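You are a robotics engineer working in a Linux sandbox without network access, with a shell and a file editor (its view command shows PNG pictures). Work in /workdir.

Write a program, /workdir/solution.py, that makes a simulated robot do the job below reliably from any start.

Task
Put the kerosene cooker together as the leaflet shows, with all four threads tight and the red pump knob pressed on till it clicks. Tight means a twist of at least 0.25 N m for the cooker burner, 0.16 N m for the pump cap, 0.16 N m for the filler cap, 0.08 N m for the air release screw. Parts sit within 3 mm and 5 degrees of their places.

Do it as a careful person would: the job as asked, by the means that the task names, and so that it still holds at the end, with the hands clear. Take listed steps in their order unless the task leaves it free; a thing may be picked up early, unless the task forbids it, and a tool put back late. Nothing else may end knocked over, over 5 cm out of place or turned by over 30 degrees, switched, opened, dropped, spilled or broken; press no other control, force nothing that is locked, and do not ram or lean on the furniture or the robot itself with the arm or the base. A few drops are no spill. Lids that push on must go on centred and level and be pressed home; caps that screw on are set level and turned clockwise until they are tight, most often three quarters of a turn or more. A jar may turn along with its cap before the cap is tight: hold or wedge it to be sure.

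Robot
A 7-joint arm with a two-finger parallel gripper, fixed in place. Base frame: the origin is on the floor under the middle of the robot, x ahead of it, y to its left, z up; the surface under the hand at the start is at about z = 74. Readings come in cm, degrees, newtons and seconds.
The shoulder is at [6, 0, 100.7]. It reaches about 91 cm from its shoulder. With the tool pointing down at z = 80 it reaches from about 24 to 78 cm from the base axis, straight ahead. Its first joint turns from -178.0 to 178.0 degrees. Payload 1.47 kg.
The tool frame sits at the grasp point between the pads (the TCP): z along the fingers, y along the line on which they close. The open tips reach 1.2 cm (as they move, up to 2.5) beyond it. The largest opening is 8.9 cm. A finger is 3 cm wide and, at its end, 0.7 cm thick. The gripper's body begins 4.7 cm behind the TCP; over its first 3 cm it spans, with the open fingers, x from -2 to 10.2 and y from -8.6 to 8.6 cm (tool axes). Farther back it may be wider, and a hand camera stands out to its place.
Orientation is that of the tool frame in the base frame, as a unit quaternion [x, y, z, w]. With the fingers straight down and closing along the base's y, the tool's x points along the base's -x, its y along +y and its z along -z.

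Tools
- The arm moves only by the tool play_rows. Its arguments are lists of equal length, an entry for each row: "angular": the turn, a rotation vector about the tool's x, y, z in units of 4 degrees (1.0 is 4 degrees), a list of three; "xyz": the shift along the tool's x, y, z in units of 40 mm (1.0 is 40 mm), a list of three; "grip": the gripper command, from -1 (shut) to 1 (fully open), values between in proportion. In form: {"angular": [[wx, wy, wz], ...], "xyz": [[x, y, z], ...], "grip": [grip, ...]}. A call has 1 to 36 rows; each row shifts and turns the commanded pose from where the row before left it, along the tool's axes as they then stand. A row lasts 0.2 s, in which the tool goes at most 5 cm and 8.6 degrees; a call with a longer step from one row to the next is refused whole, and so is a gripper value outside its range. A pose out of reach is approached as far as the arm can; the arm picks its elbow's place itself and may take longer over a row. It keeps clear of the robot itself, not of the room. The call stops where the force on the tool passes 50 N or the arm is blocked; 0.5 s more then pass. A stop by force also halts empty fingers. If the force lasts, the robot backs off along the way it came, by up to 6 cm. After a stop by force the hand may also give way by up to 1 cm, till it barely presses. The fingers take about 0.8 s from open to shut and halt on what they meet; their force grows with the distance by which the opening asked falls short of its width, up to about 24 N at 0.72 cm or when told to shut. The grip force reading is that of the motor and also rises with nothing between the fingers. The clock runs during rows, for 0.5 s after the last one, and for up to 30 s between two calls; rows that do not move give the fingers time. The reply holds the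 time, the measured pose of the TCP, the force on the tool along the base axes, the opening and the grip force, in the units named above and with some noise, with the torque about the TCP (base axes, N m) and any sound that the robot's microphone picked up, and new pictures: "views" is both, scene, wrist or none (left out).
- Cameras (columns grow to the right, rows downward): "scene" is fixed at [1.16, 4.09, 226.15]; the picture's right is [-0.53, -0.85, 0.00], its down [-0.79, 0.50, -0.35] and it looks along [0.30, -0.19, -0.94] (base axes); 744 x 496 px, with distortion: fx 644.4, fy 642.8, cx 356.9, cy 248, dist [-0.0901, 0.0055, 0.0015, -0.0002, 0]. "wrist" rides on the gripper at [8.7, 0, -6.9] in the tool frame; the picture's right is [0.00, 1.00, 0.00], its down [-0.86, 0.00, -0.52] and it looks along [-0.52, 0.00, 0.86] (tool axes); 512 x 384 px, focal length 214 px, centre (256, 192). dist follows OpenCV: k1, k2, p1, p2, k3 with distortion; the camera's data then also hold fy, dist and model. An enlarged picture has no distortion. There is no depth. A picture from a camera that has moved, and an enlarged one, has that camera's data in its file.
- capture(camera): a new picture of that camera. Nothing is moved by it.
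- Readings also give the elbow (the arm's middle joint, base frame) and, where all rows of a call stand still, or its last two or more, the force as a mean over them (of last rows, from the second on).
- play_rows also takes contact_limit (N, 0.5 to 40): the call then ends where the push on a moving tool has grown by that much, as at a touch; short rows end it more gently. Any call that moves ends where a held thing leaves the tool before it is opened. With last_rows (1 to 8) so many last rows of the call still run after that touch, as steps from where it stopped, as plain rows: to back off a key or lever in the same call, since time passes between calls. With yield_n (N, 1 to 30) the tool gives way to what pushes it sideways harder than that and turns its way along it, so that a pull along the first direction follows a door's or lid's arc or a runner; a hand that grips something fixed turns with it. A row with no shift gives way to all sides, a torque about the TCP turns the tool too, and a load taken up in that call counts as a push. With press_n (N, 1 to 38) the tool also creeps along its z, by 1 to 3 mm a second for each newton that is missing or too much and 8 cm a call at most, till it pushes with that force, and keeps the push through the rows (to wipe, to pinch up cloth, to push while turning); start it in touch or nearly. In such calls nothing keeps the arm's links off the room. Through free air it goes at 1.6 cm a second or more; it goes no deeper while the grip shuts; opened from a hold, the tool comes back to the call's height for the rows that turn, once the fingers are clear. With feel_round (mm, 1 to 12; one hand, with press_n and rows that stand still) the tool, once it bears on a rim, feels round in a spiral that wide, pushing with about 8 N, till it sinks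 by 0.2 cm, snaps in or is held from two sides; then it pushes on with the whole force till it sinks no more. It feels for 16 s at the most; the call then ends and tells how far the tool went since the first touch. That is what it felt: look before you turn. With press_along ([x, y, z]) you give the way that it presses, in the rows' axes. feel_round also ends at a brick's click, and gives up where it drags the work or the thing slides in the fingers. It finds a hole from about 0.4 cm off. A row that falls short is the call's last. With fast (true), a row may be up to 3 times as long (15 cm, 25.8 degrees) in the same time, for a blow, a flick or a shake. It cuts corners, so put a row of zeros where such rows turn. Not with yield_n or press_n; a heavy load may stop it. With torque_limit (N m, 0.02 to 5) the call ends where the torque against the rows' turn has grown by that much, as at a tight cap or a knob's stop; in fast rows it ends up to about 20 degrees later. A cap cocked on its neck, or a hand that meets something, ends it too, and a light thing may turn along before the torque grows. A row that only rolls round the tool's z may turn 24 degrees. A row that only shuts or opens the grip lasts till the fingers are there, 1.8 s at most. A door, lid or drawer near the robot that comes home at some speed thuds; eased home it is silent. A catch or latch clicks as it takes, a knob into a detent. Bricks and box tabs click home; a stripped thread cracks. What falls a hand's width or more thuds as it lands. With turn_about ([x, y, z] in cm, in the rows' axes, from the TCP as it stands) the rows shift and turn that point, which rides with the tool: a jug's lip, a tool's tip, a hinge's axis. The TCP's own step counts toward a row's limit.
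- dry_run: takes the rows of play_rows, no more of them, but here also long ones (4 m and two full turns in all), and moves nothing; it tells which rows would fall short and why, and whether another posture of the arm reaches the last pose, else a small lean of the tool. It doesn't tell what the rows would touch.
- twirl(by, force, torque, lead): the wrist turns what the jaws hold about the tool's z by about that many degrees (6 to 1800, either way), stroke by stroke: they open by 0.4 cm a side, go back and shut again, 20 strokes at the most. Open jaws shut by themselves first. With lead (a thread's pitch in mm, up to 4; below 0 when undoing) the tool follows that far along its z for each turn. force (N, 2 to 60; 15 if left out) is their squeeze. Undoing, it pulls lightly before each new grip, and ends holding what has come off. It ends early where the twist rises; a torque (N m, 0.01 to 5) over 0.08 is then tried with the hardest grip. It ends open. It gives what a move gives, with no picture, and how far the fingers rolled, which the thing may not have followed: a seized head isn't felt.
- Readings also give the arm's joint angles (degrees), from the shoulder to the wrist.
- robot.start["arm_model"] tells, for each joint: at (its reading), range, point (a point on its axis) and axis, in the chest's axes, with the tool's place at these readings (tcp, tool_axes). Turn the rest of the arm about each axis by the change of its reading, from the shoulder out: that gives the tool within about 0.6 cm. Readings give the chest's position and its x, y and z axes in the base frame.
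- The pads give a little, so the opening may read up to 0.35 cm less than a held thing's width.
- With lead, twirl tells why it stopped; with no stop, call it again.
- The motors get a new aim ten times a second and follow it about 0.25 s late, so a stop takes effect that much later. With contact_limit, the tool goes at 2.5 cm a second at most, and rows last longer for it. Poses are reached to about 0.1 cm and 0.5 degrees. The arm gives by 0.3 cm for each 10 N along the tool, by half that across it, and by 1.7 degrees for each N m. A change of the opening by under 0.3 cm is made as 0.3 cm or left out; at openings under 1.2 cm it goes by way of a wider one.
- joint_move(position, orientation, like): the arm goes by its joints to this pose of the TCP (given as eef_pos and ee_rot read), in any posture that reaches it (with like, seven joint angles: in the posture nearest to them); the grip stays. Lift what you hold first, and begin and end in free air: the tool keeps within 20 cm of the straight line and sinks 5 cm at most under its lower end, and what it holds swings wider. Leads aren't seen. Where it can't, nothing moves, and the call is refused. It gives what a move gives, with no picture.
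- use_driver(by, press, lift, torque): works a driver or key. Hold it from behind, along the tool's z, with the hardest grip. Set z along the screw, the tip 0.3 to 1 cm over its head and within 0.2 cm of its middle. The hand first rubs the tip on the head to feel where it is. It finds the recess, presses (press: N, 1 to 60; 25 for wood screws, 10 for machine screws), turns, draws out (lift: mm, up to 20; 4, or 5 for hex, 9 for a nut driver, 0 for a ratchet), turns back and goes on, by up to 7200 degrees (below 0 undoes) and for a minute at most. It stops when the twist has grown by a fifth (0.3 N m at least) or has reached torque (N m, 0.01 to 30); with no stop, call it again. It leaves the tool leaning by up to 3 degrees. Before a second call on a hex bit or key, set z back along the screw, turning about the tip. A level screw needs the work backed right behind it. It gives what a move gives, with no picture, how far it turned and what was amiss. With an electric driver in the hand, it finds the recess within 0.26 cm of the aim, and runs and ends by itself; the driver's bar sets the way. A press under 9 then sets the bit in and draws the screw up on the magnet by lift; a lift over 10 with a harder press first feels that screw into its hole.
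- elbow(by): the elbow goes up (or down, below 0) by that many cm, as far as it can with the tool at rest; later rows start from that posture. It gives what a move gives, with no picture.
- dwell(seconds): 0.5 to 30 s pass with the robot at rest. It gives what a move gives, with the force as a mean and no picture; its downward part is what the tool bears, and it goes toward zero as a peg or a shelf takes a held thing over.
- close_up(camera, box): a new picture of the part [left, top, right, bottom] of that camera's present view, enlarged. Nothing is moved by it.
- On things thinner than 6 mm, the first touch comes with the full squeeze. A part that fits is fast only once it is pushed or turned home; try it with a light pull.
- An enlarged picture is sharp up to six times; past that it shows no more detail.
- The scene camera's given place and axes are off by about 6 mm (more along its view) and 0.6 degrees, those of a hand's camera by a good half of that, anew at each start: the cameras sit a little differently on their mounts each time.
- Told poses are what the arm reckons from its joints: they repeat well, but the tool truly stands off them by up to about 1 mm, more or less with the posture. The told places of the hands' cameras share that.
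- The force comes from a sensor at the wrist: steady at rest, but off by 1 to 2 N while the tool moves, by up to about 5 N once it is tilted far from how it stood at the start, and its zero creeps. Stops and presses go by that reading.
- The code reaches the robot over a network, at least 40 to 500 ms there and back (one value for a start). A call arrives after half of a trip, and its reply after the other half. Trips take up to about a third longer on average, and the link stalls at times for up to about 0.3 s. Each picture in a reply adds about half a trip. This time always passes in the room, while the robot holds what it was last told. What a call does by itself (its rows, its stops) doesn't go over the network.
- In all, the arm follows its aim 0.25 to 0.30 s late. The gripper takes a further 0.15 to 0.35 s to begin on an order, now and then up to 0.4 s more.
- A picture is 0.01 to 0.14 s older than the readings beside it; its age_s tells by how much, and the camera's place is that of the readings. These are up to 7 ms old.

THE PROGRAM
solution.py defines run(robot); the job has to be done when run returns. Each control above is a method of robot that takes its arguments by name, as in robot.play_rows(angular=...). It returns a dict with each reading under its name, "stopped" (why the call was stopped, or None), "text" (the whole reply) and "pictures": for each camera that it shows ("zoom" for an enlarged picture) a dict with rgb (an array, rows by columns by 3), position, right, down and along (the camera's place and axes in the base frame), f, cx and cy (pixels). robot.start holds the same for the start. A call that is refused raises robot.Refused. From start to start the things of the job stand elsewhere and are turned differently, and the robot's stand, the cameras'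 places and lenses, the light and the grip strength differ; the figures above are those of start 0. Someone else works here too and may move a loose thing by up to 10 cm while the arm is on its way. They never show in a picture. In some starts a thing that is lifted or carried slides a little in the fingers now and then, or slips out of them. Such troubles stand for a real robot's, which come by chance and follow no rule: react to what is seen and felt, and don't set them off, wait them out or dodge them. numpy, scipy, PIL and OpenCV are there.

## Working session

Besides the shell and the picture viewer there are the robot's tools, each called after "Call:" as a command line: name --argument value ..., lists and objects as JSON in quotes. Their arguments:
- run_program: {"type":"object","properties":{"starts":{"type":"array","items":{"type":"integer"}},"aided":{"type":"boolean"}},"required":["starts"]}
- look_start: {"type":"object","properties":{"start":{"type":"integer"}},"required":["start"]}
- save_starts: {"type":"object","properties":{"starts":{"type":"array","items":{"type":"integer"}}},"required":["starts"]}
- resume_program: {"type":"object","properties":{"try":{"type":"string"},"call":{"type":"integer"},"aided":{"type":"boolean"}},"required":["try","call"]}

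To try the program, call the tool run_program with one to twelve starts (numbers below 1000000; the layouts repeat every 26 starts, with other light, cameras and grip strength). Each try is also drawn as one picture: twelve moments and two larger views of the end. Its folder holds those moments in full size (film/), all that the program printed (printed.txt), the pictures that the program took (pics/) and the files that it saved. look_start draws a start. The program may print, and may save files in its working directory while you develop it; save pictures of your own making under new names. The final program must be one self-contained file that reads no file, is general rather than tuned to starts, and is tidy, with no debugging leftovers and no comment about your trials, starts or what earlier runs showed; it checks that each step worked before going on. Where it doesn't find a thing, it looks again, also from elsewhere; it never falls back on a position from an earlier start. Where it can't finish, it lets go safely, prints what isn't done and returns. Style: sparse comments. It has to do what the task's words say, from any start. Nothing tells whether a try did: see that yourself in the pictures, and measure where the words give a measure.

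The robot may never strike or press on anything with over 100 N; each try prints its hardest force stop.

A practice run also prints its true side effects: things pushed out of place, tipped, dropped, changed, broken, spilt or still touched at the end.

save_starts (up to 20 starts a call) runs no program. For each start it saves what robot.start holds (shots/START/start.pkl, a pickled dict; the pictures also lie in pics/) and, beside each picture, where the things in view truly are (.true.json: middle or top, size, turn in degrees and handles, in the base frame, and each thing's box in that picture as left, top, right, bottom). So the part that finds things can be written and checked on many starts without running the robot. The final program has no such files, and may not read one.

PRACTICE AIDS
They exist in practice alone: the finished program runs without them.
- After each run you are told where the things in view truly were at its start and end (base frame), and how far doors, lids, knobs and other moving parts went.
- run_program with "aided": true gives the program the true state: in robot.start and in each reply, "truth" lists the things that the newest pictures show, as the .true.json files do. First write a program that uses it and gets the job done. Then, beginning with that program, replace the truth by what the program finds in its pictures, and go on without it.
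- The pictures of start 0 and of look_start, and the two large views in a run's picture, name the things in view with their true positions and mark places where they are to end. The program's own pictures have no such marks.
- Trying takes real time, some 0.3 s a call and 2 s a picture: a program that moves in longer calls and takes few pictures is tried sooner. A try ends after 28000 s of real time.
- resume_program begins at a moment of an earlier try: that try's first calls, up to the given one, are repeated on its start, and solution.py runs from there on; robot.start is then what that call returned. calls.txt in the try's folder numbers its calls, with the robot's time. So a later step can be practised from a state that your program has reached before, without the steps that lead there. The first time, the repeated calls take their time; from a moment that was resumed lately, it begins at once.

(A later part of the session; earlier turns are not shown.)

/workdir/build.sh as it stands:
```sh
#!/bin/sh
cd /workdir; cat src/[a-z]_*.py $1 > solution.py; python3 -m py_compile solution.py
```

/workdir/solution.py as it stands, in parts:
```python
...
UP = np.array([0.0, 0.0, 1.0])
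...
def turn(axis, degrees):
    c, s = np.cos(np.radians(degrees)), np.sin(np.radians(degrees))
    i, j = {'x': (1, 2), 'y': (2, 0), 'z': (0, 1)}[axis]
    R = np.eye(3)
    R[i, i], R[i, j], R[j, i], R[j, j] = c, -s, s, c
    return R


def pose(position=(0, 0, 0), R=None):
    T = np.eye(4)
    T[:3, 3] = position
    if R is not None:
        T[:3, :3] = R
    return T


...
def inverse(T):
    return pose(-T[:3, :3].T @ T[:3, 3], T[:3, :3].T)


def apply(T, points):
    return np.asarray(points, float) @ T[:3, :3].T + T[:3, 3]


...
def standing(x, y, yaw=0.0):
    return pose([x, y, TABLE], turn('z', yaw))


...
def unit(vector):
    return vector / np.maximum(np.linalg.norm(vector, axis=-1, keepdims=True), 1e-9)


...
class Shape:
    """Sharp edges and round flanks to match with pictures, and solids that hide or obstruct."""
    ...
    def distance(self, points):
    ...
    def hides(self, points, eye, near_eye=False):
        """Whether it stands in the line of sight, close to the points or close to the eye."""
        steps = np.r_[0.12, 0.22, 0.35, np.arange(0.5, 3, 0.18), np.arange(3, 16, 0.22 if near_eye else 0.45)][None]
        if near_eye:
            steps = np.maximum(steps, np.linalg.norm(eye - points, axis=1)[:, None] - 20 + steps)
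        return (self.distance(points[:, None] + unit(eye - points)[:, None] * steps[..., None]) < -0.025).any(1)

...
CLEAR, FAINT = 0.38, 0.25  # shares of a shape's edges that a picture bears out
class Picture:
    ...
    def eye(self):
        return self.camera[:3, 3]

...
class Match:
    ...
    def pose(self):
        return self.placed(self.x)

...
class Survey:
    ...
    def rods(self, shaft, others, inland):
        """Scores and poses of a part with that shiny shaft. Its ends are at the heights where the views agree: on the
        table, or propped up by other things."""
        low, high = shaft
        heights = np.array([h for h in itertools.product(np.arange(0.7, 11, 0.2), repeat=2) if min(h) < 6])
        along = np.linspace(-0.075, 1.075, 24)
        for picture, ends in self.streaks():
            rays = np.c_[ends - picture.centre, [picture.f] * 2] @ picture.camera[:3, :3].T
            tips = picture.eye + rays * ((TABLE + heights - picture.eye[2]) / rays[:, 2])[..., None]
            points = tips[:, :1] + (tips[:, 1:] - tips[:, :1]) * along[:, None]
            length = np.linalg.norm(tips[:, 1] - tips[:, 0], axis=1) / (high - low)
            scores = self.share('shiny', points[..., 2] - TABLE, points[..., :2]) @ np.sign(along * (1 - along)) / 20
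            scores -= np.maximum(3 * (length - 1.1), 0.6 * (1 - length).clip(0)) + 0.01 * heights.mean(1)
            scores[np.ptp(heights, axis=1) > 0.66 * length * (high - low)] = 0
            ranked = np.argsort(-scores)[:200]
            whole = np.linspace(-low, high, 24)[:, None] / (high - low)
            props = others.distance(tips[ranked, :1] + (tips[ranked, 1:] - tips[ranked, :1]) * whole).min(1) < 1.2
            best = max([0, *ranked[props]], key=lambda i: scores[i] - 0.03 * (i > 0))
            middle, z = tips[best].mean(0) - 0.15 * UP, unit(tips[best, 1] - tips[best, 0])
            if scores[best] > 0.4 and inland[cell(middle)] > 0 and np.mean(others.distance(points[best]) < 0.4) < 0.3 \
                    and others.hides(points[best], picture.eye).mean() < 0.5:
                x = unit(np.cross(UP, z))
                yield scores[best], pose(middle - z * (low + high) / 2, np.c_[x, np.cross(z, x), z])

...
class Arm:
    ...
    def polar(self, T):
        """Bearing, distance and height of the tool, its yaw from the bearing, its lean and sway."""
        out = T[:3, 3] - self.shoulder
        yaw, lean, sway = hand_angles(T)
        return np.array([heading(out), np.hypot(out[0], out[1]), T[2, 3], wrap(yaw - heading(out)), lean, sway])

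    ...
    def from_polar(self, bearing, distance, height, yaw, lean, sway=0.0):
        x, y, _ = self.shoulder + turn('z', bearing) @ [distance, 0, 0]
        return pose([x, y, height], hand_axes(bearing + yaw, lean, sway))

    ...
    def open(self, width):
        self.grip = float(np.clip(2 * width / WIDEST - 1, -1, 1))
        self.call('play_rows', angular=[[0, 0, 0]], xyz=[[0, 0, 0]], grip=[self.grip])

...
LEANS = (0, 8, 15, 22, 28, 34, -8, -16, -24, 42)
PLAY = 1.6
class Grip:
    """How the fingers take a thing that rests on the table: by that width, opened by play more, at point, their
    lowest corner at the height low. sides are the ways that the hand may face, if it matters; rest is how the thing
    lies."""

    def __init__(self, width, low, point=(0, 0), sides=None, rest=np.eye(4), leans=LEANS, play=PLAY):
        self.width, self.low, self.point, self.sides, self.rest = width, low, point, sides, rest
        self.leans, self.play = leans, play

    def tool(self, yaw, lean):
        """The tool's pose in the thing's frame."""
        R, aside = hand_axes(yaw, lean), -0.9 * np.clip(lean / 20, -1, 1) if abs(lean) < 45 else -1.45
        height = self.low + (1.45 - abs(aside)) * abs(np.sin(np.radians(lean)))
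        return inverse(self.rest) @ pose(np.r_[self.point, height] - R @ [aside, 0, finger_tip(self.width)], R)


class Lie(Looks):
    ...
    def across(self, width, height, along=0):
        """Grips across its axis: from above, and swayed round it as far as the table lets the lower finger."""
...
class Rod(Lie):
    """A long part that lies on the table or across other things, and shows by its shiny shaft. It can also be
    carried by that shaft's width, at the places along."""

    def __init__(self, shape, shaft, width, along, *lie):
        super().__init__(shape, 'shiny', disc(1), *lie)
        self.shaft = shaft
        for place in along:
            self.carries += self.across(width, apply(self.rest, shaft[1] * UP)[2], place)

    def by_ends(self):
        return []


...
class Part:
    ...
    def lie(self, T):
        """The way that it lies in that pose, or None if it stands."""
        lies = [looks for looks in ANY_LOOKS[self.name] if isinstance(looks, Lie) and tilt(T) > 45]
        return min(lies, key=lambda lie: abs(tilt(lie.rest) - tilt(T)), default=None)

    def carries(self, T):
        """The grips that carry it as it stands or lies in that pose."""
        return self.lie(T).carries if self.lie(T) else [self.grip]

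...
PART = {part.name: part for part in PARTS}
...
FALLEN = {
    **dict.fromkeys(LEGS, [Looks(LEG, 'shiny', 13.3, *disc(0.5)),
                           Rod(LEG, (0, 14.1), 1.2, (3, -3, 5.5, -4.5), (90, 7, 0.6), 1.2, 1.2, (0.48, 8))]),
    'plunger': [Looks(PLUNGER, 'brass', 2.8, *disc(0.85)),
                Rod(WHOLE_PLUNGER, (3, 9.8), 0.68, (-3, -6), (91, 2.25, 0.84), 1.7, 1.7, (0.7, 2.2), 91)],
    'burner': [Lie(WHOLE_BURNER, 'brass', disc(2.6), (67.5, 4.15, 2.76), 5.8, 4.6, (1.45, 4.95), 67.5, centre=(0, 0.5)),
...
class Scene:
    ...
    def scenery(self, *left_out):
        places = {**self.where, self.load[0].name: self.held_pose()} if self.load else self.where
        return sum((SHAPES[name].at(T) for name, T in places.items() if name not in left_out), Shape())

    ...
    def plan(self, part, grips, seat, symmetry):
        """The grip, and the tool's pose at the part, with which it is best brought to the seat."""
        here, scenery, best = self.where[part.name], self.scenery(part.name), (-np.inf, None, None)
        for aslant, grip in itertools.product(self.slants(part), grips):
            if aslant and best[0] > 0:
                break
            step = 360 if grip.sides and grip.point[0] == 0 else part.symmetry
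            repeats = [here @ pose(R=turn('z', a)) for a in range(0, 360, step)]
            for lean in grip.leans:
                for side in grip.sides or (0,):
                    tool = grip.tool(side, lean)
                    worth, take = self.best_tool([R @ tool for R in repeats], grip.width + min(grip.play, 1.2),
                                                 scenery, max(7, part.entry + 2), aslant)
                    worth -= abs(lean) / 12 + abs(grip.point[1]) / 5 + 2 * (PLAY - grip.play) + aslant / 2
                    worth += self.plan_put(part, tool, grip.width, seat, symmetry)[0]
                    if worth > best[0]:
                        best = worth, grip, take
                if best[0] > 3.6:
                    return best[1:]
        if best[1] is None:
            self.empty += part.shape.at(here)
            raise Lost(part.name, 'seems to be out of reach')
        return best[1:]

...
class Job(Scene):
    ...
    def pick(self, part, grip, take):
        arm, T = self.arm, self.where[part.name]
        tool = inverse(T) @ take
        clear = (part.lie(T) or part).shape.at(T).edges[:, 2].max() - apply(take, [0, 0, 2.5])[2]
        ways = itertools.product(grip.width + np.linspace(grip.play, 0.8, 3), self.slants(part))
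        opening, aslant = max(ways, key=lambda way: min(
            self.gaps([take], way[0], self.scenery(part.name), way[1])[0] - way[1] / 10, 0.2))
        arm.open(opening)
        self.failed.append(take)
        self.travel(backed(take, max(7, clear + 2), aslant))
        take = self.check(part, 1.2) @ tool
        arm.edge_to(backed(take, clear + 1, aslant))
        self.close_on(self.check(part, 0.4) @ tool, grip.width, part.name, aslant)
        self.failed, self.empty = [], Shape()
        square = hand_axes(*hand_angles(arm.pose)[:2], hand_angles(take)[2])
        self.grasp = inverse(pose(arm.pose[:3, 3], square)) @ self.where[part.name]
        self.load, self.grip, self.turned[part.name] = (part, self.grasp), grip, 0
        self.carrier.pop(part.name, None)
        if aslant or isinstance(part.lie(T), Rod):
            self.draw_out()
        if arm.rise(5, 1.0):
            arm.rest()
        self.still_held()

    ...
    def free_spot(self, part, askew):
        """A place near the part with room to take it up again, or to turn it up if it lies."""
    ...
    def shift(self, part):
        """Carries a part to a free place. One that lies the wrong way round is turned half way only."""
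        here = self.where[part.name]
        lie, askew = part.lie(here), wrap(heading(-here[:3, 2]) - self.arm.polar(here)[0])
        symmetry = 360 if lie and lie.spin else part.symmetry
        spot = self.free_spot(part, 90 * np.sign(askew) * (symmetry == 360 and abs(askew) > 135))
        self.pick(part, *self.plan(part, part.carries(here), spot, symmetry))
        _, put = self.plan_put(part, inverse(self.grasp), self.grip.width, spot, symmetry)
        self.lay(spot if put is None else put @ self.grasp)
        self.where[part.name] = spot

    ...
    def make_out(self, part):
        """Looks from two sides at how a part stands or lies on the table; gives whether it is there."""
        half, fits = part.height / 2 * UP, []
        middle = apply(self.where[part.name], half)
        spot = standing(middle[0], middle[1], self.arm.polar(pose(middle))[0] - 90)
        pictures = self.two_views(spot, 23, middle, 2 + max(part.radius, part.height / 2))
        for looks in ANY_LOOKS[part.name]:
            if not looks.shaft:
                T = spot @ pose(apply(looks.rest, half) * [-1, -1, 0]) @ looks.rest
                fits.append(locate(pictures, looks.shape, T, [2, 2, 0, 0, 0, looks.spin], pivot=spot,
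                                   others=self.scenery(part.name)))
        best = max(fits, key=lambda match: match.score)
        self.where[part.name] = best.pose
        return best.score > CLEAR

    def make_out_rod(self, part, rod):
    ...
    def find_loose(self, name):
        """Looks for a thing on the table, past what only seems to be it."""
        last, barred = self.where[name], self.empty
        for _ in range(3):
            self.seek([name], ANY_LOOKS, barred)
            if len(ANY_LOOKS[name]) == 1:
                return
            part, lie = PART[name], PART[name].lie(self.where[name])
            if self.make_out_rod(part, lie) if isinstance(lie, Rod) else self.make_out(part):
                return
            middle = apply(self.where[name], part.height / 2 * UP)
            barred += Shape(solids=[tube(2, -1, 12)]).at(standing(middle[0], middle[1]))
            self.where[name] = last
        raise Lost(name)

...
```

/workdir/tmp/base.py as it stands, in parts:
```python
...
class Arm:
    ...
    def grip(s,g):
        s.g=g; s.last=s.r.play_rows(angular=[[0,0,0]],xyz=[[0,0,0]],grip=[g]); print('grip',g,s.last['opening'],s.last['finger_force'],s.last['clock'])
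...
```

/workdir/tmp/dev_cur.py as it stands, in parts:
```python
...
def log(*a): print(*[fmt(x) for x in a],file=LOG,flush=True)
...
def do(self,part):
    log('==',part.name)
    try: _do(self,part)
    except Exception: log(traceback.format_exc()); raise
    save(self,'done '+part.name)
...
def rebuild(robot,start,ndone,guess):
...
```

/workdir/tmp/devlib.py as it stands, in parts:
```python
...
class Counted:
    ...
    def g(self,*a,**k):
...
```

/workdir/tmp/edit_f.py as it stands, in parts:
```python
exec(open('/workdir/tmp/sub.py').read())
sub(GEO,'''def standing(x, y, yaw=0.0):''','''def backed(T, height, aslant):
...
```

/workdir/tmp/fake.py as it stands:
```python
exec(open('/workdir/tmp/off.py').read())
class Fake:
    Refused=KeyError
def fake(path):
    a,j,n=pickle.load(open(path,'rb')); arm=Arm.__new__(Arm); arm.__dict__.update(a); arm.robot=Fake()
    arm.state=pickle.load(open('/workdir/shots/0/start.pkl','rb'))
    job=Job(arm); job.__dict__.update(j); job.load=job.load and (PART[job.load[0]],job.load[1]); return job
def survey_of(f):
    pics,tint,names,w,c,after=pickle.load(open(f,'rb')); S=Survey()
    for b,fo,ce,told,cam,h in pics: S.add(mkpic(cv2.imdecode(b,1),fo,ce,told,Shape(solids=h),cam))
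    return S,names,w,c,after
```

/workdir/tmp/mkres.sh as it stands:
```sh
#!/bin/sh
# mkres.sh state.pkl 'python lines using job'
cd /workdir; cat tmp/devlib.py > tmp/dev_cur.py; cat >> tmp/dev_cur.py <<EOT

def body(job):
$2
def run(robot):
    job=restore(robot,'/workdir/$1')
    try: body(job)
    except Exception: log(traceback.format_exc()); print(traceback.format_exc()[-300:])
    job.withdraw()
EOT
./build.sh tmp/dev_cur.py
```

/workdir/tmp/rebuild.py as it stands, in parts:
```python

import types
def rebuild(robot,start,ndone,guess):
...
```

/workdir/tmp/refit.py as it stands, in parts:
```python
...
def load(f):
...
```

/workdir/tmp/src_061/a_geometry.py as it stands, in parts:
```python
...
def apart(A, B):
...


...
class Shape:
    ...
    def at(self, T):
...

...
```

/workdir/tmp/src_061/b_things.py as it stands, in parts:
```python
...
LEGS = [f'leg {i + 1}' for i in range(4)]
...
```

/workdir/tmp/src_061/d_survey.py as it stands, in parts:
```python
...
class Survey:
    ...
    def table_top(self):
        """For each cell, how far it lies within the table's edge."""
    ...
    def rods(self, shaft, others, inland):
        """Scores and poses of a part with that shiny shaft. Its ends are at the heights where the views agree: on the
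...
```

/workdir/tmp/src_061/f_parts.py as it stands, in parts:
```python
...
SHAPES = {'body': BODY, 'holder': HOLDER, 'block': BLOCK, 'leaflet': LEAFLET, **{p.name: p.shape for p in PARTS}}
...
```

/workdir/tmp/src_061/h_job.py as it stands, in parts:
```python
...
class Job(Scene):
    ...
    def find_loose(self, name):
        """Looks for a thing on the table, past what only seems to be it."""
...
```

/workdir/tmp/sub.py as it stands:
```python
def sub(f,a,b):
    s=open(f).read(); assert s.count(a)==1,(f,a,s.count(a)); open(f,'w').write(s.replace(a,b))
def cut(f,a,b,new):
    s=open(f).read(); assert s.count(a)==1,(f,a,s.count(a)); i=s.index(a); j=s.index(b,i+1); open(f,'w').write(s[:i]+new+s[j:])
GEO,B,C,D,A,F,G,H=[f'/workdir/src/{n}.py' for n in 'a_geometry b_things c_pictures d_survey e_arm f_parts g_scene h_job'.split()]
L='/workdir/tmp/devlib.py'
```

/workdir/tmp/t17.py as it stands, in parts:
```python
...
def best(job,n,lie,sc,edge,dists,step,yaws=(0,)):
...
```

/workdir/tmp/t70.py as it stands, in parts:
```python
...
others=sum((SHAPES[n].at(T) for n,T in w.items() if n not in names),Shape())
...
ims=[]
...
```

View /workdir/tmp/m.png

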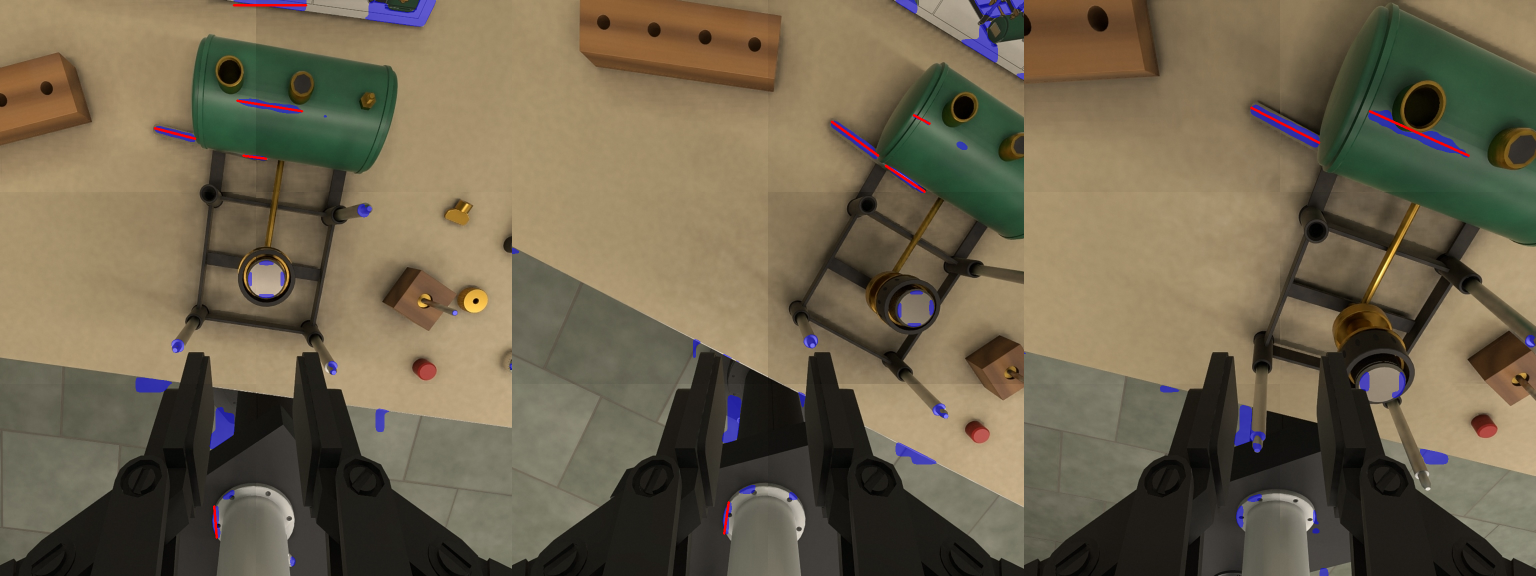

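```bash
cd /workdir && cat > tmp/e70.py <<'E'
exec(open('/workdir/tmp/sub.py').read())
# (a)
sub(H,"""        self.where[part.name] = best.pose
        return best.score > CLEAR
""","""        self.where[part.name] = best.pose
        return best.score > CLEAR and self.scenery(part.name).distance(apply(best.pose, half)) > 0
""")
sub(H,'''"""Looks from two sides at how a part stands or lies on the table; gives whether it is there."""''',
 '''"""Looks from two sides at how a part stands or lies; gives whether it is there, and no other in its stead."""''')
sub(H,"""        last, barred = self.where[name], self.empty
        for _ in range(3):""","""        last, barred = self.where[name], self.empty
        for _ in range(4):""")
# (b)
sub(D,"""                x = unit(np.cross(UP, z))
""","""                behind, ahead = others.hides(tips[best] + np.outer([-1, 1], z), picture.eye).astype(int)
                middle += z * (ahead - behind) * max(0, 1 - length[best]) * (high - low) / 2
                x = unit(np.cross(UP, z))
""")
sub(D,"""        table, or propped up by other things.\"\"\"""","""        table, or propped up by other things. A short streak goes on where something hides it.\"\"\"""")
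# (c)
sub(F,'''lowest corner at the height low. sides are the ways that the hand may face, if it matters; rest is how the thing
    lies."""

    def __init__(self, width, low, point=(0, 0), sides=None, rest=np.eye(4), leans=LEANS, play=PLAY):
        self.width, self.low, self.point, self.sides, self.rest = width, low, point, sides, rest
        self.leans, self.play = leans, play
''','''lowest corner at the height low. sides are the ways that the hand may face, if it matters; rest is how the thing
    lies; skew is the angle by which the shutting fingers swing it round."""

    def __init__(self, width, low, point=(0, 0), sides=None, rest=np.eye(4), leans=LEANS, play=PLAY, skew=0):
        self.width, self.low, self.point, self.sides, self.rest = width, low, point, sides, rest
        self.leans, self.play = leans, play
        pivot = inverse(rest) @ pose([*point, 0])
        self.swing = pivot @ pose(R=turn('z', skew)) @ inverse(pivot)
''')
sub(F,'''    carried by that shaft's width, at the places along."""
''','''    carried by that shaft's width, at the places along; from afar, a hand that leans out pinches it askew."""
''')
sub(F,'''        self.shaft = shaft
        for place in along:
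            self.carries += self.across(width, apply(self.rest, shaft[1] * UP)[2], place)
''','''        self.shaft, self.pinches = shaft, []
        for place in along:
            self.carries += self.across(width, apply(self.rest, shaft[1] * UP)[2], place)
            self.pinches += [Grip(width, 0.12, (0, place), (90, -90), self.rest, (22, 34, 42), 4, skew)
                             for skew in (45, -45)]
''')
sub(G,"repeats = [here @ pose(R=turn('z', a)) for a in range(0, 360, step)]","repeats = [here @ grip.swing @ pose(R=turn('z', a)) for a in range(0, 360, step)]")
sub(G,"2 * (PLAY - grip.play)","2 * abs(PLAY - grip.play)")
sub(H,"@ self.where[part.name]\n        self.load, self.grip,","@ self.where[part.name] @ grip.swing\n        self.load, self.grip,")
sub(H,'''        spot = self.free_spot(part, 90 * np.sign(askew) * (symmetry == 360 and abs(askew) > 135))
        self.pick(part, *self.plan(part, part.carries(here), spot, symmetry))
''','''        far = isinstance(lie, Rod) and self.arm.polar(here @ pose(part.height / 2 * UP))[1] > 72
        spot = self.free_spot(part, 90 * np.sign(askew) * (symmetry == 360 and abs(askew) > (90 if far else 135)))
        self.pick(part, *self.plan(part, part.carries(here) + (lie.pinches if far else []), spot, symmetry))
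''')
E
python3 tmp/e70.py && ./build.sh && awk 'length>120' solution.py; python3 tmp/t70.py runs/063_start169/n0098_1.pkl
cat > tmp/t71.py <<'E'
exec(open('/workdir/tmp/fake.py').read())
job=fake('/workdir/runs/063_start169/s0073.pkl'); job.empty=Shape(); job.failed=[]
part=PART['leg 4']; rod=FALLEN['leg 4'][1]
for n in list(job.where):
    if n not in('body','leg 4'): job.where.pop(n); job.carrier.pop(n,None)
for dist in (74,78,82,85,88):
    row=[]
    for ang in (0,30,60,75,90,105,120,150,180):
        job.where['leg 4']=standing(*job.arm.from_polar(-5,dist,0,0,0)[:2,3],-5-90+ang)@rod.rest
        got=[]
        job.pick=lambda p,g,t:(got.append((g,t)),1/0)
        try: job.shift(part)
        except ZeroDivisionError: g,t=got[0]; row.append(f"{'S' if g.play>2 else 'n'}{g.point[1]}/{round(job.arm.polar(t)[3])}/{round(job.arm.polar(t)[4])}")
        except Lost: row.append('-')
    print(dist,row,flush=True)
E
time python3 tmp/t71.py
```

```text
0.49 [ 57.8 -23.6  74.6] [ 47.4 -30.8  80.9]
0.49 [ 57.9 -23.7  74.6] [ 46.8 -31.7  77.8]
0.51 [ 57.8 -23.6  74.6] [ 47.1 -32.4  77.2]
74 ['n0/0/8', 'n-4.5/32/0', 'n0/60/0', 'n0/75/0', 'n0/90/0', 'n0/-75/0', 'n0/-60/0', 'n5.5/-32/0', 'n0/0/8']
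78 ['n0/0/22', 'n-3/31/15', 'n-3/62/0', 'n0/75/0', 'n0/90/0', 'n0/-75/0', 'n3/-62/0', 'n3/-31/15', 'n5.5/0/8']
82 ['n-3/0/22', 'n-4.5/32/22', 'n-4.5/63/15', 'S-3/32/34', 'S3/43/42', 'S3/-32/34', 'n5.5/-63/15', 'n5.5/-32/22', 'n3/0/22']
85 ['n-4.5/0/28', 'n-4.5/32/34', 'S-3/17/34', 'S-3/32/42', '-', 'S3/-32/42', 'S3/-17/34', 'n5.5/-32/28', 'n5.5/0/22']
88 ['n-4.5/0/34', 'n-4.5/32/42', 'S-4.5/18/42', '-', '-', '-', 'S5.5/-18/42', 'n5.5/-32/42', 'n5.5/0/34']
real	1m33.985s
user	1m33.609s
sys	0m0.076s
```

```bash
cd /workdir; cat tmp/devlib.py tmp/rebuild.py > tmp/dev_cur.py; cat >> tmp/dev_cur.py <<'E'
def run(robot):
    try:
        job=rebuild(robot,167,6,[32,60,82])
        job.find_loose('leg 2'); job.do(PART['leg 2'])
    except Exception: log(traceback.format_exc()); print(traceback.format_exc()[-300:])
E
./build.sh tmp/dev_cur.py
```

```text
(no output)
```

Call:
resume_program --try "061_start167" --call 335

```text
start 167: the program ran to its end; ended at 959 s after 258 calls; force stops 0; side effects: none; picture: runs/064_start167/film.png
truly, at the start (base frame, cm): kerosene cooker body middle [44.9, 43.1, 80.1], turned -55.0 degrees; spirit cup middle [40.8, 22.5, 74.7], turned 69.0 degrees; inner burner cap middle [18.2, 52.9, 75.2], turned -119.0 degrees; outer burner cap middle [11.8, 62.8, 75.6], turned -85.0 degrees; wind ring middle [24.9, 72.1, 75.3], turned -27.0 degrees; cooker leg middle [13.5, 72.1, 81.6], turned -45.0 degrees; cooker leg middle [17.3, 68.4, 81.6], turned -45.0 degrees; cooker leg middle [21.1, 64.5, 81.6], turned -45.0 degrees; cooker leg middle [24.8, 60.8, 81.6], turned -45.0 degrees; pan support middle [67.4, 18.7, 75.0], turned 138.0 degrees; pump plunger middle [52.5, 10.7, 79.5], turned -28.0 degrees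; cooker burner middle [2.5, 58.3, 76.9], turned 168.0 degrees; pump cap middle [57.6, -1.6, 74.7], turned 28.0 degrees; pump knob middle [48.0, 17.5, 75.0], turned -20.0 degrees; filler cap middle [49.5, 2.8, 74.8], turned -81.0 degrees; air release screw middle [70.3, 3.1, 74.7], turned 3.0 degrees
truly, at the end (base frame, cm): kerosene cooker body middle [44.7, 43.1, 80.1], turned -55.0 degrees; spirit cup middle [40.8, 48.6, 79.9], turned 102.0 degrees; outer burner cap middle [40.8, 48.6, 85.7], turned -140.0 degrees; wind ring middle [40.8, 48.6, 85.1], turned -67.0 degrees; cooker leg middle [13.5, 72.1, 81.6], turned -45.0 degrees; cooker leg middle [17.3, 68.4, 81.6], turned -45.0 degrees; cooker leg middle [42.6, 59.1, 82.2], turned -13.0 degrees; cooker leg middle [30.3, 50.4, 82.2], turned -55.0 degrees; pan support middle [67.4, 18.7, 75.0], turned 138.0 degrees; pump plunger middle [52.5, 10.7, 79.5], turned -28.0 degrees; cooker burner middle [40.8, 48.6, 82.4], turned 110.0 degrees; pump cap middle [57.6, -1.6, 74.7], turned 28.0 degrees; pump knob middle [48.0, 17.5, 75.0], turned -20.0 degrees; filler cap middle [49.5, 2.8, 74.8], turned -81.0 degrees; air release screw middle [70.3, 3.1, 74.7], turned 3.0 degrees; wooden leg holder middle [19.2, 66.4, 75.8], turned -45.0 degrees
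```

```bash
cd /workdir && grep -v "^    \." runs/064_start167/log.txt | cut -c1-170 | tail -32; tmp/mkres.sh runs/063_start169/s0073.pkl "    job.find_loose('leg 4'); job.do(PART['leg 4'])"; sed -n '420,425p' runs/063_start169/calls.txt; head -2 runs/063_start169/calls.txt; wc -l runs/063_start169/calls.txt
```

```text
-- note 44 missing [] {'body': [40.6, 48.7, -55, 0]} 24cpu
-- calibrate ([-0.0, -0.03, 0.26, 0.11, 0.31, -0.16], [40.77, 48.6], -54.66) 5.7cpu
-- note 76 missing [] {'leaflet': [65.2, 50.3, 36, 0], 'holder': [19.1, 66.4, 135, 0], 'block': [52.5, 10.7, 62, 0], 'pan support': [67.4, 18.6, 48, 0], 'knob': [47.9, 17
## saved rebuilt 76
-- note 102 missing [] {'leg 2': [49.8, 73.9, -97, 90]} 6cpu
== leg 2
-- free_spot leg 2 [12.4, 51.1] 0.9cpu
-- plan leg 2 ((0, 3), [66.0, 82.0, 77.0, -28.0, 34.0, -0.0]) 7.3cpu
  fit 1 leg 1 score 0.26 n 106 x [0.1] at [12.37, 51.21, 79.68] tilt 90
  fit 2 leg 1 score 0.25 n 106 x [0.1, -0.08, 0.6] at [12.36, 51.22, 79.64] tilt 91
  fit 3 leg 1 score -0.02 n 106 x [0.43, 0.07, 0.22, 6.45] at [12.68, 51.1, 80.4] tilt 97
-- note 155 missing [] {'leg 2': [12.5, 51.1, 72, 90]} 10cpu
-- free_spot leg 2 [20.2, 53.1] 0.9cpu
-- plan leg 2 ((0, 0), [75.0, 51.0, 77.0, 87.0, -0.0, -0.0]) 0.0cpu
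  fit 4 leg 1 score 0.43 n 75 x [-0.07] at [20.3, 53.09, 79.57] tilt 90
  fit 5 leg 1 score 0.56 n 75 x [-0.07, 0.05, 0.59] at [20.3, 53.09, 79.54] tilt 89
  fit 6 leg 1 score 0.58 n 75 x [0.06, -0.07, 0.06, 0.79] at [20.32, 53.15, 79.53] tilt 89
-- note 206 missing [] {'leg 2': [20.2, 52.9, -15, 90]} 9cpu
  fit 7 leg 1 score 0.55 n 73 x [0.05] at [18.6, 46.64, 77.83]
  fit 8 leg 1 score 0.64 n 76 x [0.05, -0.06, 0.04] at [18.6, 46.63, 77.77]
  fit 9 leg 1 score 0.6 n 75 x [0.07, 0.05, -0.09, 0.75] at [18.6, 46.6, 77.75]
-- plan leg 2 ((0, 0), [75.0, 48.0, 87.0, 0.0, 8.0, -0.0]) 0.2cpu
  fit 10 leg 1 score 0.7 n 116 x [-0.0, 0.06] at [18.55, 46.74, 74.0]
  fit 11 leg 1 score 0.66 n 116 x [-0.0, 0.01] at [18.54, 46.74, 74.0]
-- viewpoint [58.3, 69.4, 96.7, 7.0, 7.8, -0.0] 0.2cpu
  fit 12 leg 1 score 0.47 n 102 x [0.07] at [42.42, 59.16, 83.65]
  fit 13 leg 1 score 0.52 n 102 x [0.08, -0.0, -0.76] at [42.48, 59.3, 83.65]
  fit 14 leg 1 score 0.53 n 102 x [-0.04, 0.08, -0.01, -0.05] at [42.4, 59.13, 83.64]
  fit 15 socket 1 score 0.7 n 54 x [0.0, -0.03] at [42.55, 59.04, 74.0]
  fit 16 leg 1 score 0.66 n 89 x [0.03, 0.05] at [42.58, 59.08, 75.2]
## saved done leg 2 258
420 892.7 s close_up
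421 893.4 s close_up
422 894.1 s close_up
423 894.9 s close_up
424 930.5 s play_rows
425 932.0 s dwell
1 5.6 s play_rows
2 7.5 s joint_move
457 runs/063_start169/calls.txt
```

Call:
resume_program --try "063_start169" --call 423

```text
start 169: the program ran to its end; ended at 1139 s after 131 calls; force stops 0; side effects: none; picture: runs/065_start169/film.png
truly, at the start (base frame, cm): kerosene cooker body middle [41.4, -29.1, 80.1], turned -45.0 degrees; spirit cup middle [31.6, -9.1, 74.7], turned -136.0 degrees; inner burner cap middle [53.9, -14.1, 75.2], turned 17.0 degrees; outer burner cap middle [87.8, -3.6, 75.6], turned -106.0 degrees; wind ring middle [43.8, -5.0, 75.3], turned -172.0 degrees; cooker leg middle [73.1, -2.1, 81.6], turned -113.0 degrees; cooker leg middle [71.0, -7.0, 81.6], turned -113.0 degrees; cooker leg middle [68.8, -12.0, 81.6], turned -113.0 degrees; cooker leg middle [66.7, -16.8, 81.6], turned -113.0 degrees; pan support middle [18.8, -62.7, 75.0], turned -139.0 degrees; pump plunger middle [21.6, -38.0, 79.5], turned -159.0 degrees; cooker burner middle [60.5, 6.7, 76.9], turned -107.0 degrees; pump cap middle [16.5, -44.0, 74.7], turned 119.0 degrees; pump knob middle [11.9, -33.9, 75.0], turned 152.0 degrees; filler cap middle [5.0, -44.8, 74.8], turned -97.0 degrees; air release screw middle [27.4, -48.3, 74.7], turned -147.0 degrees
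truly, at the end (base frame, cm): kerosene cooker body middle [41.4, -29.1, 80.1], turned -45.0 degrees; spirit cup middle [36.7, -24.4, 79.9], turned -166.0 degrees; outer burner cap middle [36.7, -24.2, 85.7], turned -150.0 degrees; wind ring middle [36.6, -24.3, 85.1], turned 158.0 degrees; cooker leg middle [47.2, -24.3, 82.2], turned -176.0 degrees; cooker leg middle [36.6, -34.9, 82.2], turned -150.0 degrees; cooker leg middle [36.6, -13.7, 82.2], turned -134.0 degrees; cooker leg middle [26.0, -24.3, 82.2], turned -150.0 degrees; pan support middle [18.8, -62.7, 75.0], turned -139.0 degrees; pump plunger middle [21.6, -38.0, 79.5], turned -159.0 degrees; cooker burner middle [36.6, -24.3, 82.4], turned -170.0 degrees; pump cap middle [16.5, -44.0, 74.7], turned 119.0 degrees; pump knob middle [11.9, -33.9, 75.0], turned 152.0 degrees; filler cap middle [5.0, -44.8, 74.8], turned -97.0 degrees; air release screw middle [27.4, -48.3, 74.7], turned -147.0 degrees; leaflet middle [69.2, -46.2, 87.3], turned -133.0 degrees
```

```bash
cd /workdir; cat > tmp/t72.py <<'E'
exec(open('/workdir/tmp/fake.py').read())
import subprocess
fs=[]
for f in sorted(glob.glob('runs/0[45][0-9]_start*/n*_1.pkl')):
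    names=pickle.load(open(f,'rb'))[2]
    if names[0] in LEGS+['plunger']: fs.append(f)
print(len(fs))
old=open('tmp/src_061/d_survey.py').read()
g=dict(globals()); exec(old,g)
for f in fs[int(sys.argv[1])::int(sys.argv[2])]:
    S,names,w,c,after=survey_of(f)
    if len(S.views)>3: continue
    others=sum((SHAPES[n].at(T) for n,T in w.items() if n not in names),Shape())
    looks=FALLEN[names[0]][1]; top=S.table_top()
    new=sorted(S.rods(looks.shaft,others,top),key=lambda r:-r[0]); was=sorted(g['Survey'].rods(S,looks.shaft,others,top),key=lambda r:-r[0])
    if new and apart(new[0][1],was[0][1])>0.25: print(f,names[0],round(new[0][0],2),'moved',round(apart(new[0][1],was[0][1]),1),np.round(apply(new[0][1],np.mean(looks.shaft)*UP),1),flush=True)
E
(python3 tmp/t72.py 0 4 > tmp/o1.txt &  python3 tmp/t72.py 1 4 > tmp/o2.txt; wait) ; cat tmp/o1.txt tmp/o2.txt
```

```text
478
runs/045_start14/n0137_1.pkl leg 1 0.88 moved 0.4 [34.4 54.6 74.5]
runs/045_start8/n0119_1.pkl leg 1 0.82 moved 0.4 [48.3  3.8 74.6]
runs/051_start32/n0492_1.pkl leg 3 0.78 moved 0.6 [52.2 -6.8 76.8]
478
runs/044_start1/n1773_1.pkl leg 3 0.77 moved 0.5 [66.8 10.2 76.9]
runs/044_start14/n1779_1.pkl leg 4 0.85 moved 0.5 [42.2 41.3 77.6]
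runs/045_start1/n0386_1.pkl leg 3 0.7 moved 0.8 [60.4 -5.6 77.8]
runs/045_start1/n0539_1.pkl leg 3 0.7 moved 0.7 [60.5 -5.5 77.7]
runs/045_start1/n0696_1.pkl leg 3 0.69 moved 0.5 [60.6 -5.1 77.5]
runs/045_start12/n0233_1.pkl leg 1 0.65 moved 0.6 [69.   0.6 78.1]
runs/051_start32/n0533_1.pkl leg 3 0.79 moved 0.6 [52.3 -6.8 76.7]
```

```bash
cd /workdir && cat tmp/stress.py; tmp/mkres.sh runs/063_start169/s0073.pkl "    for p in ([27.2,-25.3],[36.0,-15.0]):
        job.where['leg 4']=standing(*p); print(job.make_out(PART['leg 4']), np.round(job.where['leg 4'][:3,3],1))"
```

```text
TN={'spirit cup':'spirit cup','burner':'cooker burner','inner cap':'inner burner cap','outer cap':'outer burner cap','wind ring':'wind ring','pan support':'pan support','filler cap':'filler cap','plunger':'pump plunger','pump cap':'pump cap','knob':'pump knob','air screw':'air release screw',**{l:'cooker leg' for l in LEGS}}
NEEDS={'inner cap':['burner'],'outer cap':['burner'],'wind ring':['burner'],'pan support':LEGS,'pump cap':['plunger'],'knob':['plunger']}
TODROP=set(); RNG=[None]; OUT={}
def truth_of(job,name,near):
    for cam in ('wrist','scene'):
        r=job.arm.robot.capture(camera=cam)
        if cam=='wrist': cv2.imwrite(f'drop_{name.replace(" ","")}.png',r['pictures']['wrist']['rgb'][:,:,::-1])
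        ts=[t for t in r['truth'] if t['name']==TN[name]]
        if name in LEGS: ts=[t for t in ts if all(np.hypot(*(np.array(t['centre'][:2])-job.where[l][:2,3]))>0.8 or t['tilt']>20 for l in LEGS if l!=name)]
        if ts: return min(ts,key=lambda t:np.hypot(*(np.array(t['centre'][:2])-near)))
_put_on=Job.put_on
def put_on(job,part):
    if part.name not in TODROP: return _put_on(job,part)
    TODROP.discard(part.name); arm=job.arm; rng=RNG[0]
    _,put=job.plan_put(part,inverse(job.load[1]),arm.opening,job.where['body']@part.seat,part.symmetry)
    way=job.route(job.viewpoint(put))
    k=int(rng.integers(1,max(2,min(len(way)-1,16)))); P=way[:k+3]
    path=[arm.pose]+P; steps=[inverse(A)@B for A,B in zip(path,path[1:])]
    g=float(np.clip(2*(part.grip.width+1.0)/WIDEST-1,-1,1))
    arm.call('play_rows',xyz=[(s[:3,3]/4).tolist() for s in steps],angular=[(Rotation.from_matrix(s[:3,:3]).as_rotvec(degrees=True)/4).tolist() for s in steps],grip=[-1]*(k-1)+[g]*(len(P)-k+1))
    at=job.held_pose(); arm.grip=g; job.where[part.name]=at; job.load=None
    arm.rise(np.clip(TABLE+34-arm.pose[2,3],1,14)); arm.call('dwell',seconds=2); arm.open(0)
    t=truth_of(job,part.name,at[:2,3])
    if t:
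        c=np.array(t['centre'])
        OUT[part.name]=f"tilt {t['tilt']} cz {c[2]-74:.1f} gap {job.scenery(part.name).distance(c):.1f} went {np.hypot(*(c[:2]-at[:2,3])):.0f}"
        log('DROP',part.name,OUT[part.name],'at',c,'inbody',np.round(apply(inverse(job.where['body']),c)[:2]))
    else: OUT[part.name]='unseen'; log('DROP',part.name,'unseen')
    raise Lost(part.name)
Job.put_on=put_on
def stress(job,parts):
    failed=[]
    for part in parts:
        if set(NEEDS.get(part.name,[]))&set(failed): failed.append(part.name); continue
        t0=T0[0]=job.arm.state['clock']
        try: job.do(part); res='ok'
        except Exception as e:
            res='FAILED '+str(e)[:50]; failed.append(part.name)
            try: job.withdraw()
            except Exception: log(traceback.format_exc())
            if job.load: job.arm.open(8); job.load=None
            if job.where[part.name][2,3]>TABLE+6: job.where[part.name]=standing(-40,-100)
        log('RESULT',part.name,OUT.get(part.name,'-'),'=>',res,round(job.arm.state['clock']-t0),'s')
import sys
def run(robot):
    sys.stdout=LOG
    try: main(robot)
    except BaseException: log(traceback.format_exc())
def main(robot):
    job=Job(Arm(robot)); job.prepare(); RNG[0]=np.random.default_rng(int(abs(job.where['body'][0,3])*1000))
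    TODROP.update([*LEGS[:3],'air screw','plunger'])
    Job.tighten=lambda s,p:None
    stress(job,[PART[n] for n in (*LEGS,'pan support','air screw','plunger')]); job.withdraw()
_rec2=Job.recover; T0=[0]
class GiveUp(Exception): pass
def rec2(s,t):
    if t and s.arm.state['clock']-T0[0]>450: raise GiveUp(str(t))
    _rec2(s,t)
Job.recover=rec2
_sw=Scene.sweep
def sw(s,*a):
    if a and s.arm.state['clock']-T0[0]>350: raise GiveUp('search')
    return _sw(s,*a)
Scene.sweep=sw
```

Call:
resume_program --try "063_start169" --call 423

```text
start 169: the program ran to its end; ended at 926 s after 16 calls; force stops 0; side effects: none; picture: runs/066_start169/film.png
truly, at the start (base frame, cm): kerosene cooker body middle [41.4, -29.1, 80.1], turned -45.0 degrees; spirit cup middle [31.6, -9.1, 74.7], turned -136.0 degrees; inner burner cap middle [53.9, -14.1, 75.2], turned 17.0 degrees; outer burner cap middle [87.8, -3.6, 75.6], turned -106.0 degrees; wind ring middle [43.8, -5.0, 75.3], turned -172.0 degrees; cooker leg middle [73.1, -2.1, 81.6], turned -113.0 degrees; cooker leg middle [71.0, -7.0, 81.6], turned -113.0 degrees; cooker leg middle [68.8, -12.0, 81.6], turned -113.0 degrees; cooker leg middle [66.7, -16.8, 81.6], turned -113.0 degrees; pan support middle [18.8, -62.7, 75.0], turned -139.0 degrees; pump plunger middle [21.6, -38.0, 79.5], turned -159.0 degrees; cooker burner middle [60.5, 6.7, 76.9], turned -107.0 degrees; pump cap middle [16.5, -44.0, 74.7], turned 119.0 degrees; pump knob middle [11.9, -33.9, 75.0], turned 152.0 degrees; filler cap middle [5.0, -44.8, 74.8], turned -97.0 degrees; air release screw middle [27.4, -48.3, 74.7], turned -147.0 degrees
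truly, at the end (base frame, cm): kerosene cooker body middle [41.4, -29.1, 80.1], turned -45.0 degrees; spirit cup middle [36.7, -24.4, 79.9], turned -166.0 degrees; outer burner cap middle [36.7, -24.2, 85.7], turned -150.0 degrees; wind ring middle [36.6, -24.3, 85.1], turned 158.0 degrees; cooker leg middle [52.2, -27.9, 75.3], turned -60.0 degrees; cooker leg middle [36.6, -34.9, 82.2], turned -150.0 degrees; cooker leg middle [36.6, -13.7, 82.2], turned -134.0 degrees; cooker leg middle [26.0, -24.3, 82.2], turned -150.0 degrees; pan support middle [18.8, -62.7, 75.0], turned -139.0 degrees; pump plunger middle [21.6, -38.0, 79.5], turned -159.0 degrees; cooker burner middle [36.6, -24.3, 82.4], turned -170.0 degrees; pump cap middle [16.5, -44.0, 74.7], turned 119.0 degrees; pump knob middle [11.9, -33.9, 75.0], turned 152.0 degrees; filler cap middle [5.0, -44.8, 74.8], turned -97.0 degrees; air release screw middle [27.4, -48.3, 74.7], turned -147.0 degrees; wooden leg holder middle [69.9, -9.5, 75.8], turned -113.0 degrees
False [ 26.1 -24.3  74. ]
False [ 36.7 -13.7  74. ]
```

```bash
cd /workdir; cp -r src tmp/src_067; sed "s/TODROP.update(\[\*LEGS\[:3\],'air screw','plunger'\])/TODROP.update([*LEGS,'plunger'])/; s/(\*LEGS,'pan support','air screw','plunger')/(*LEGS,'pan support','plunger')/; s/T0\[0\]>450/T0[0]>600/; s/T0\[0\]>350/T0[0]>500/" tmp/stress.py > tmp/stress3.py; cat tmp/devlib.py tmp/stress3.py > tmp/dev_cur.py; ./build.sh tmp/dev_cur.py; grep -n "TODROP.update\|stress(job,\[" solution.py
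```

```text
2024:    TODROP.update([*LEGS,'plunger'])
2026:    stress(job,[PART[n] for n in (*LEGS,'pan support','plunger')]); job.withdraw()
```

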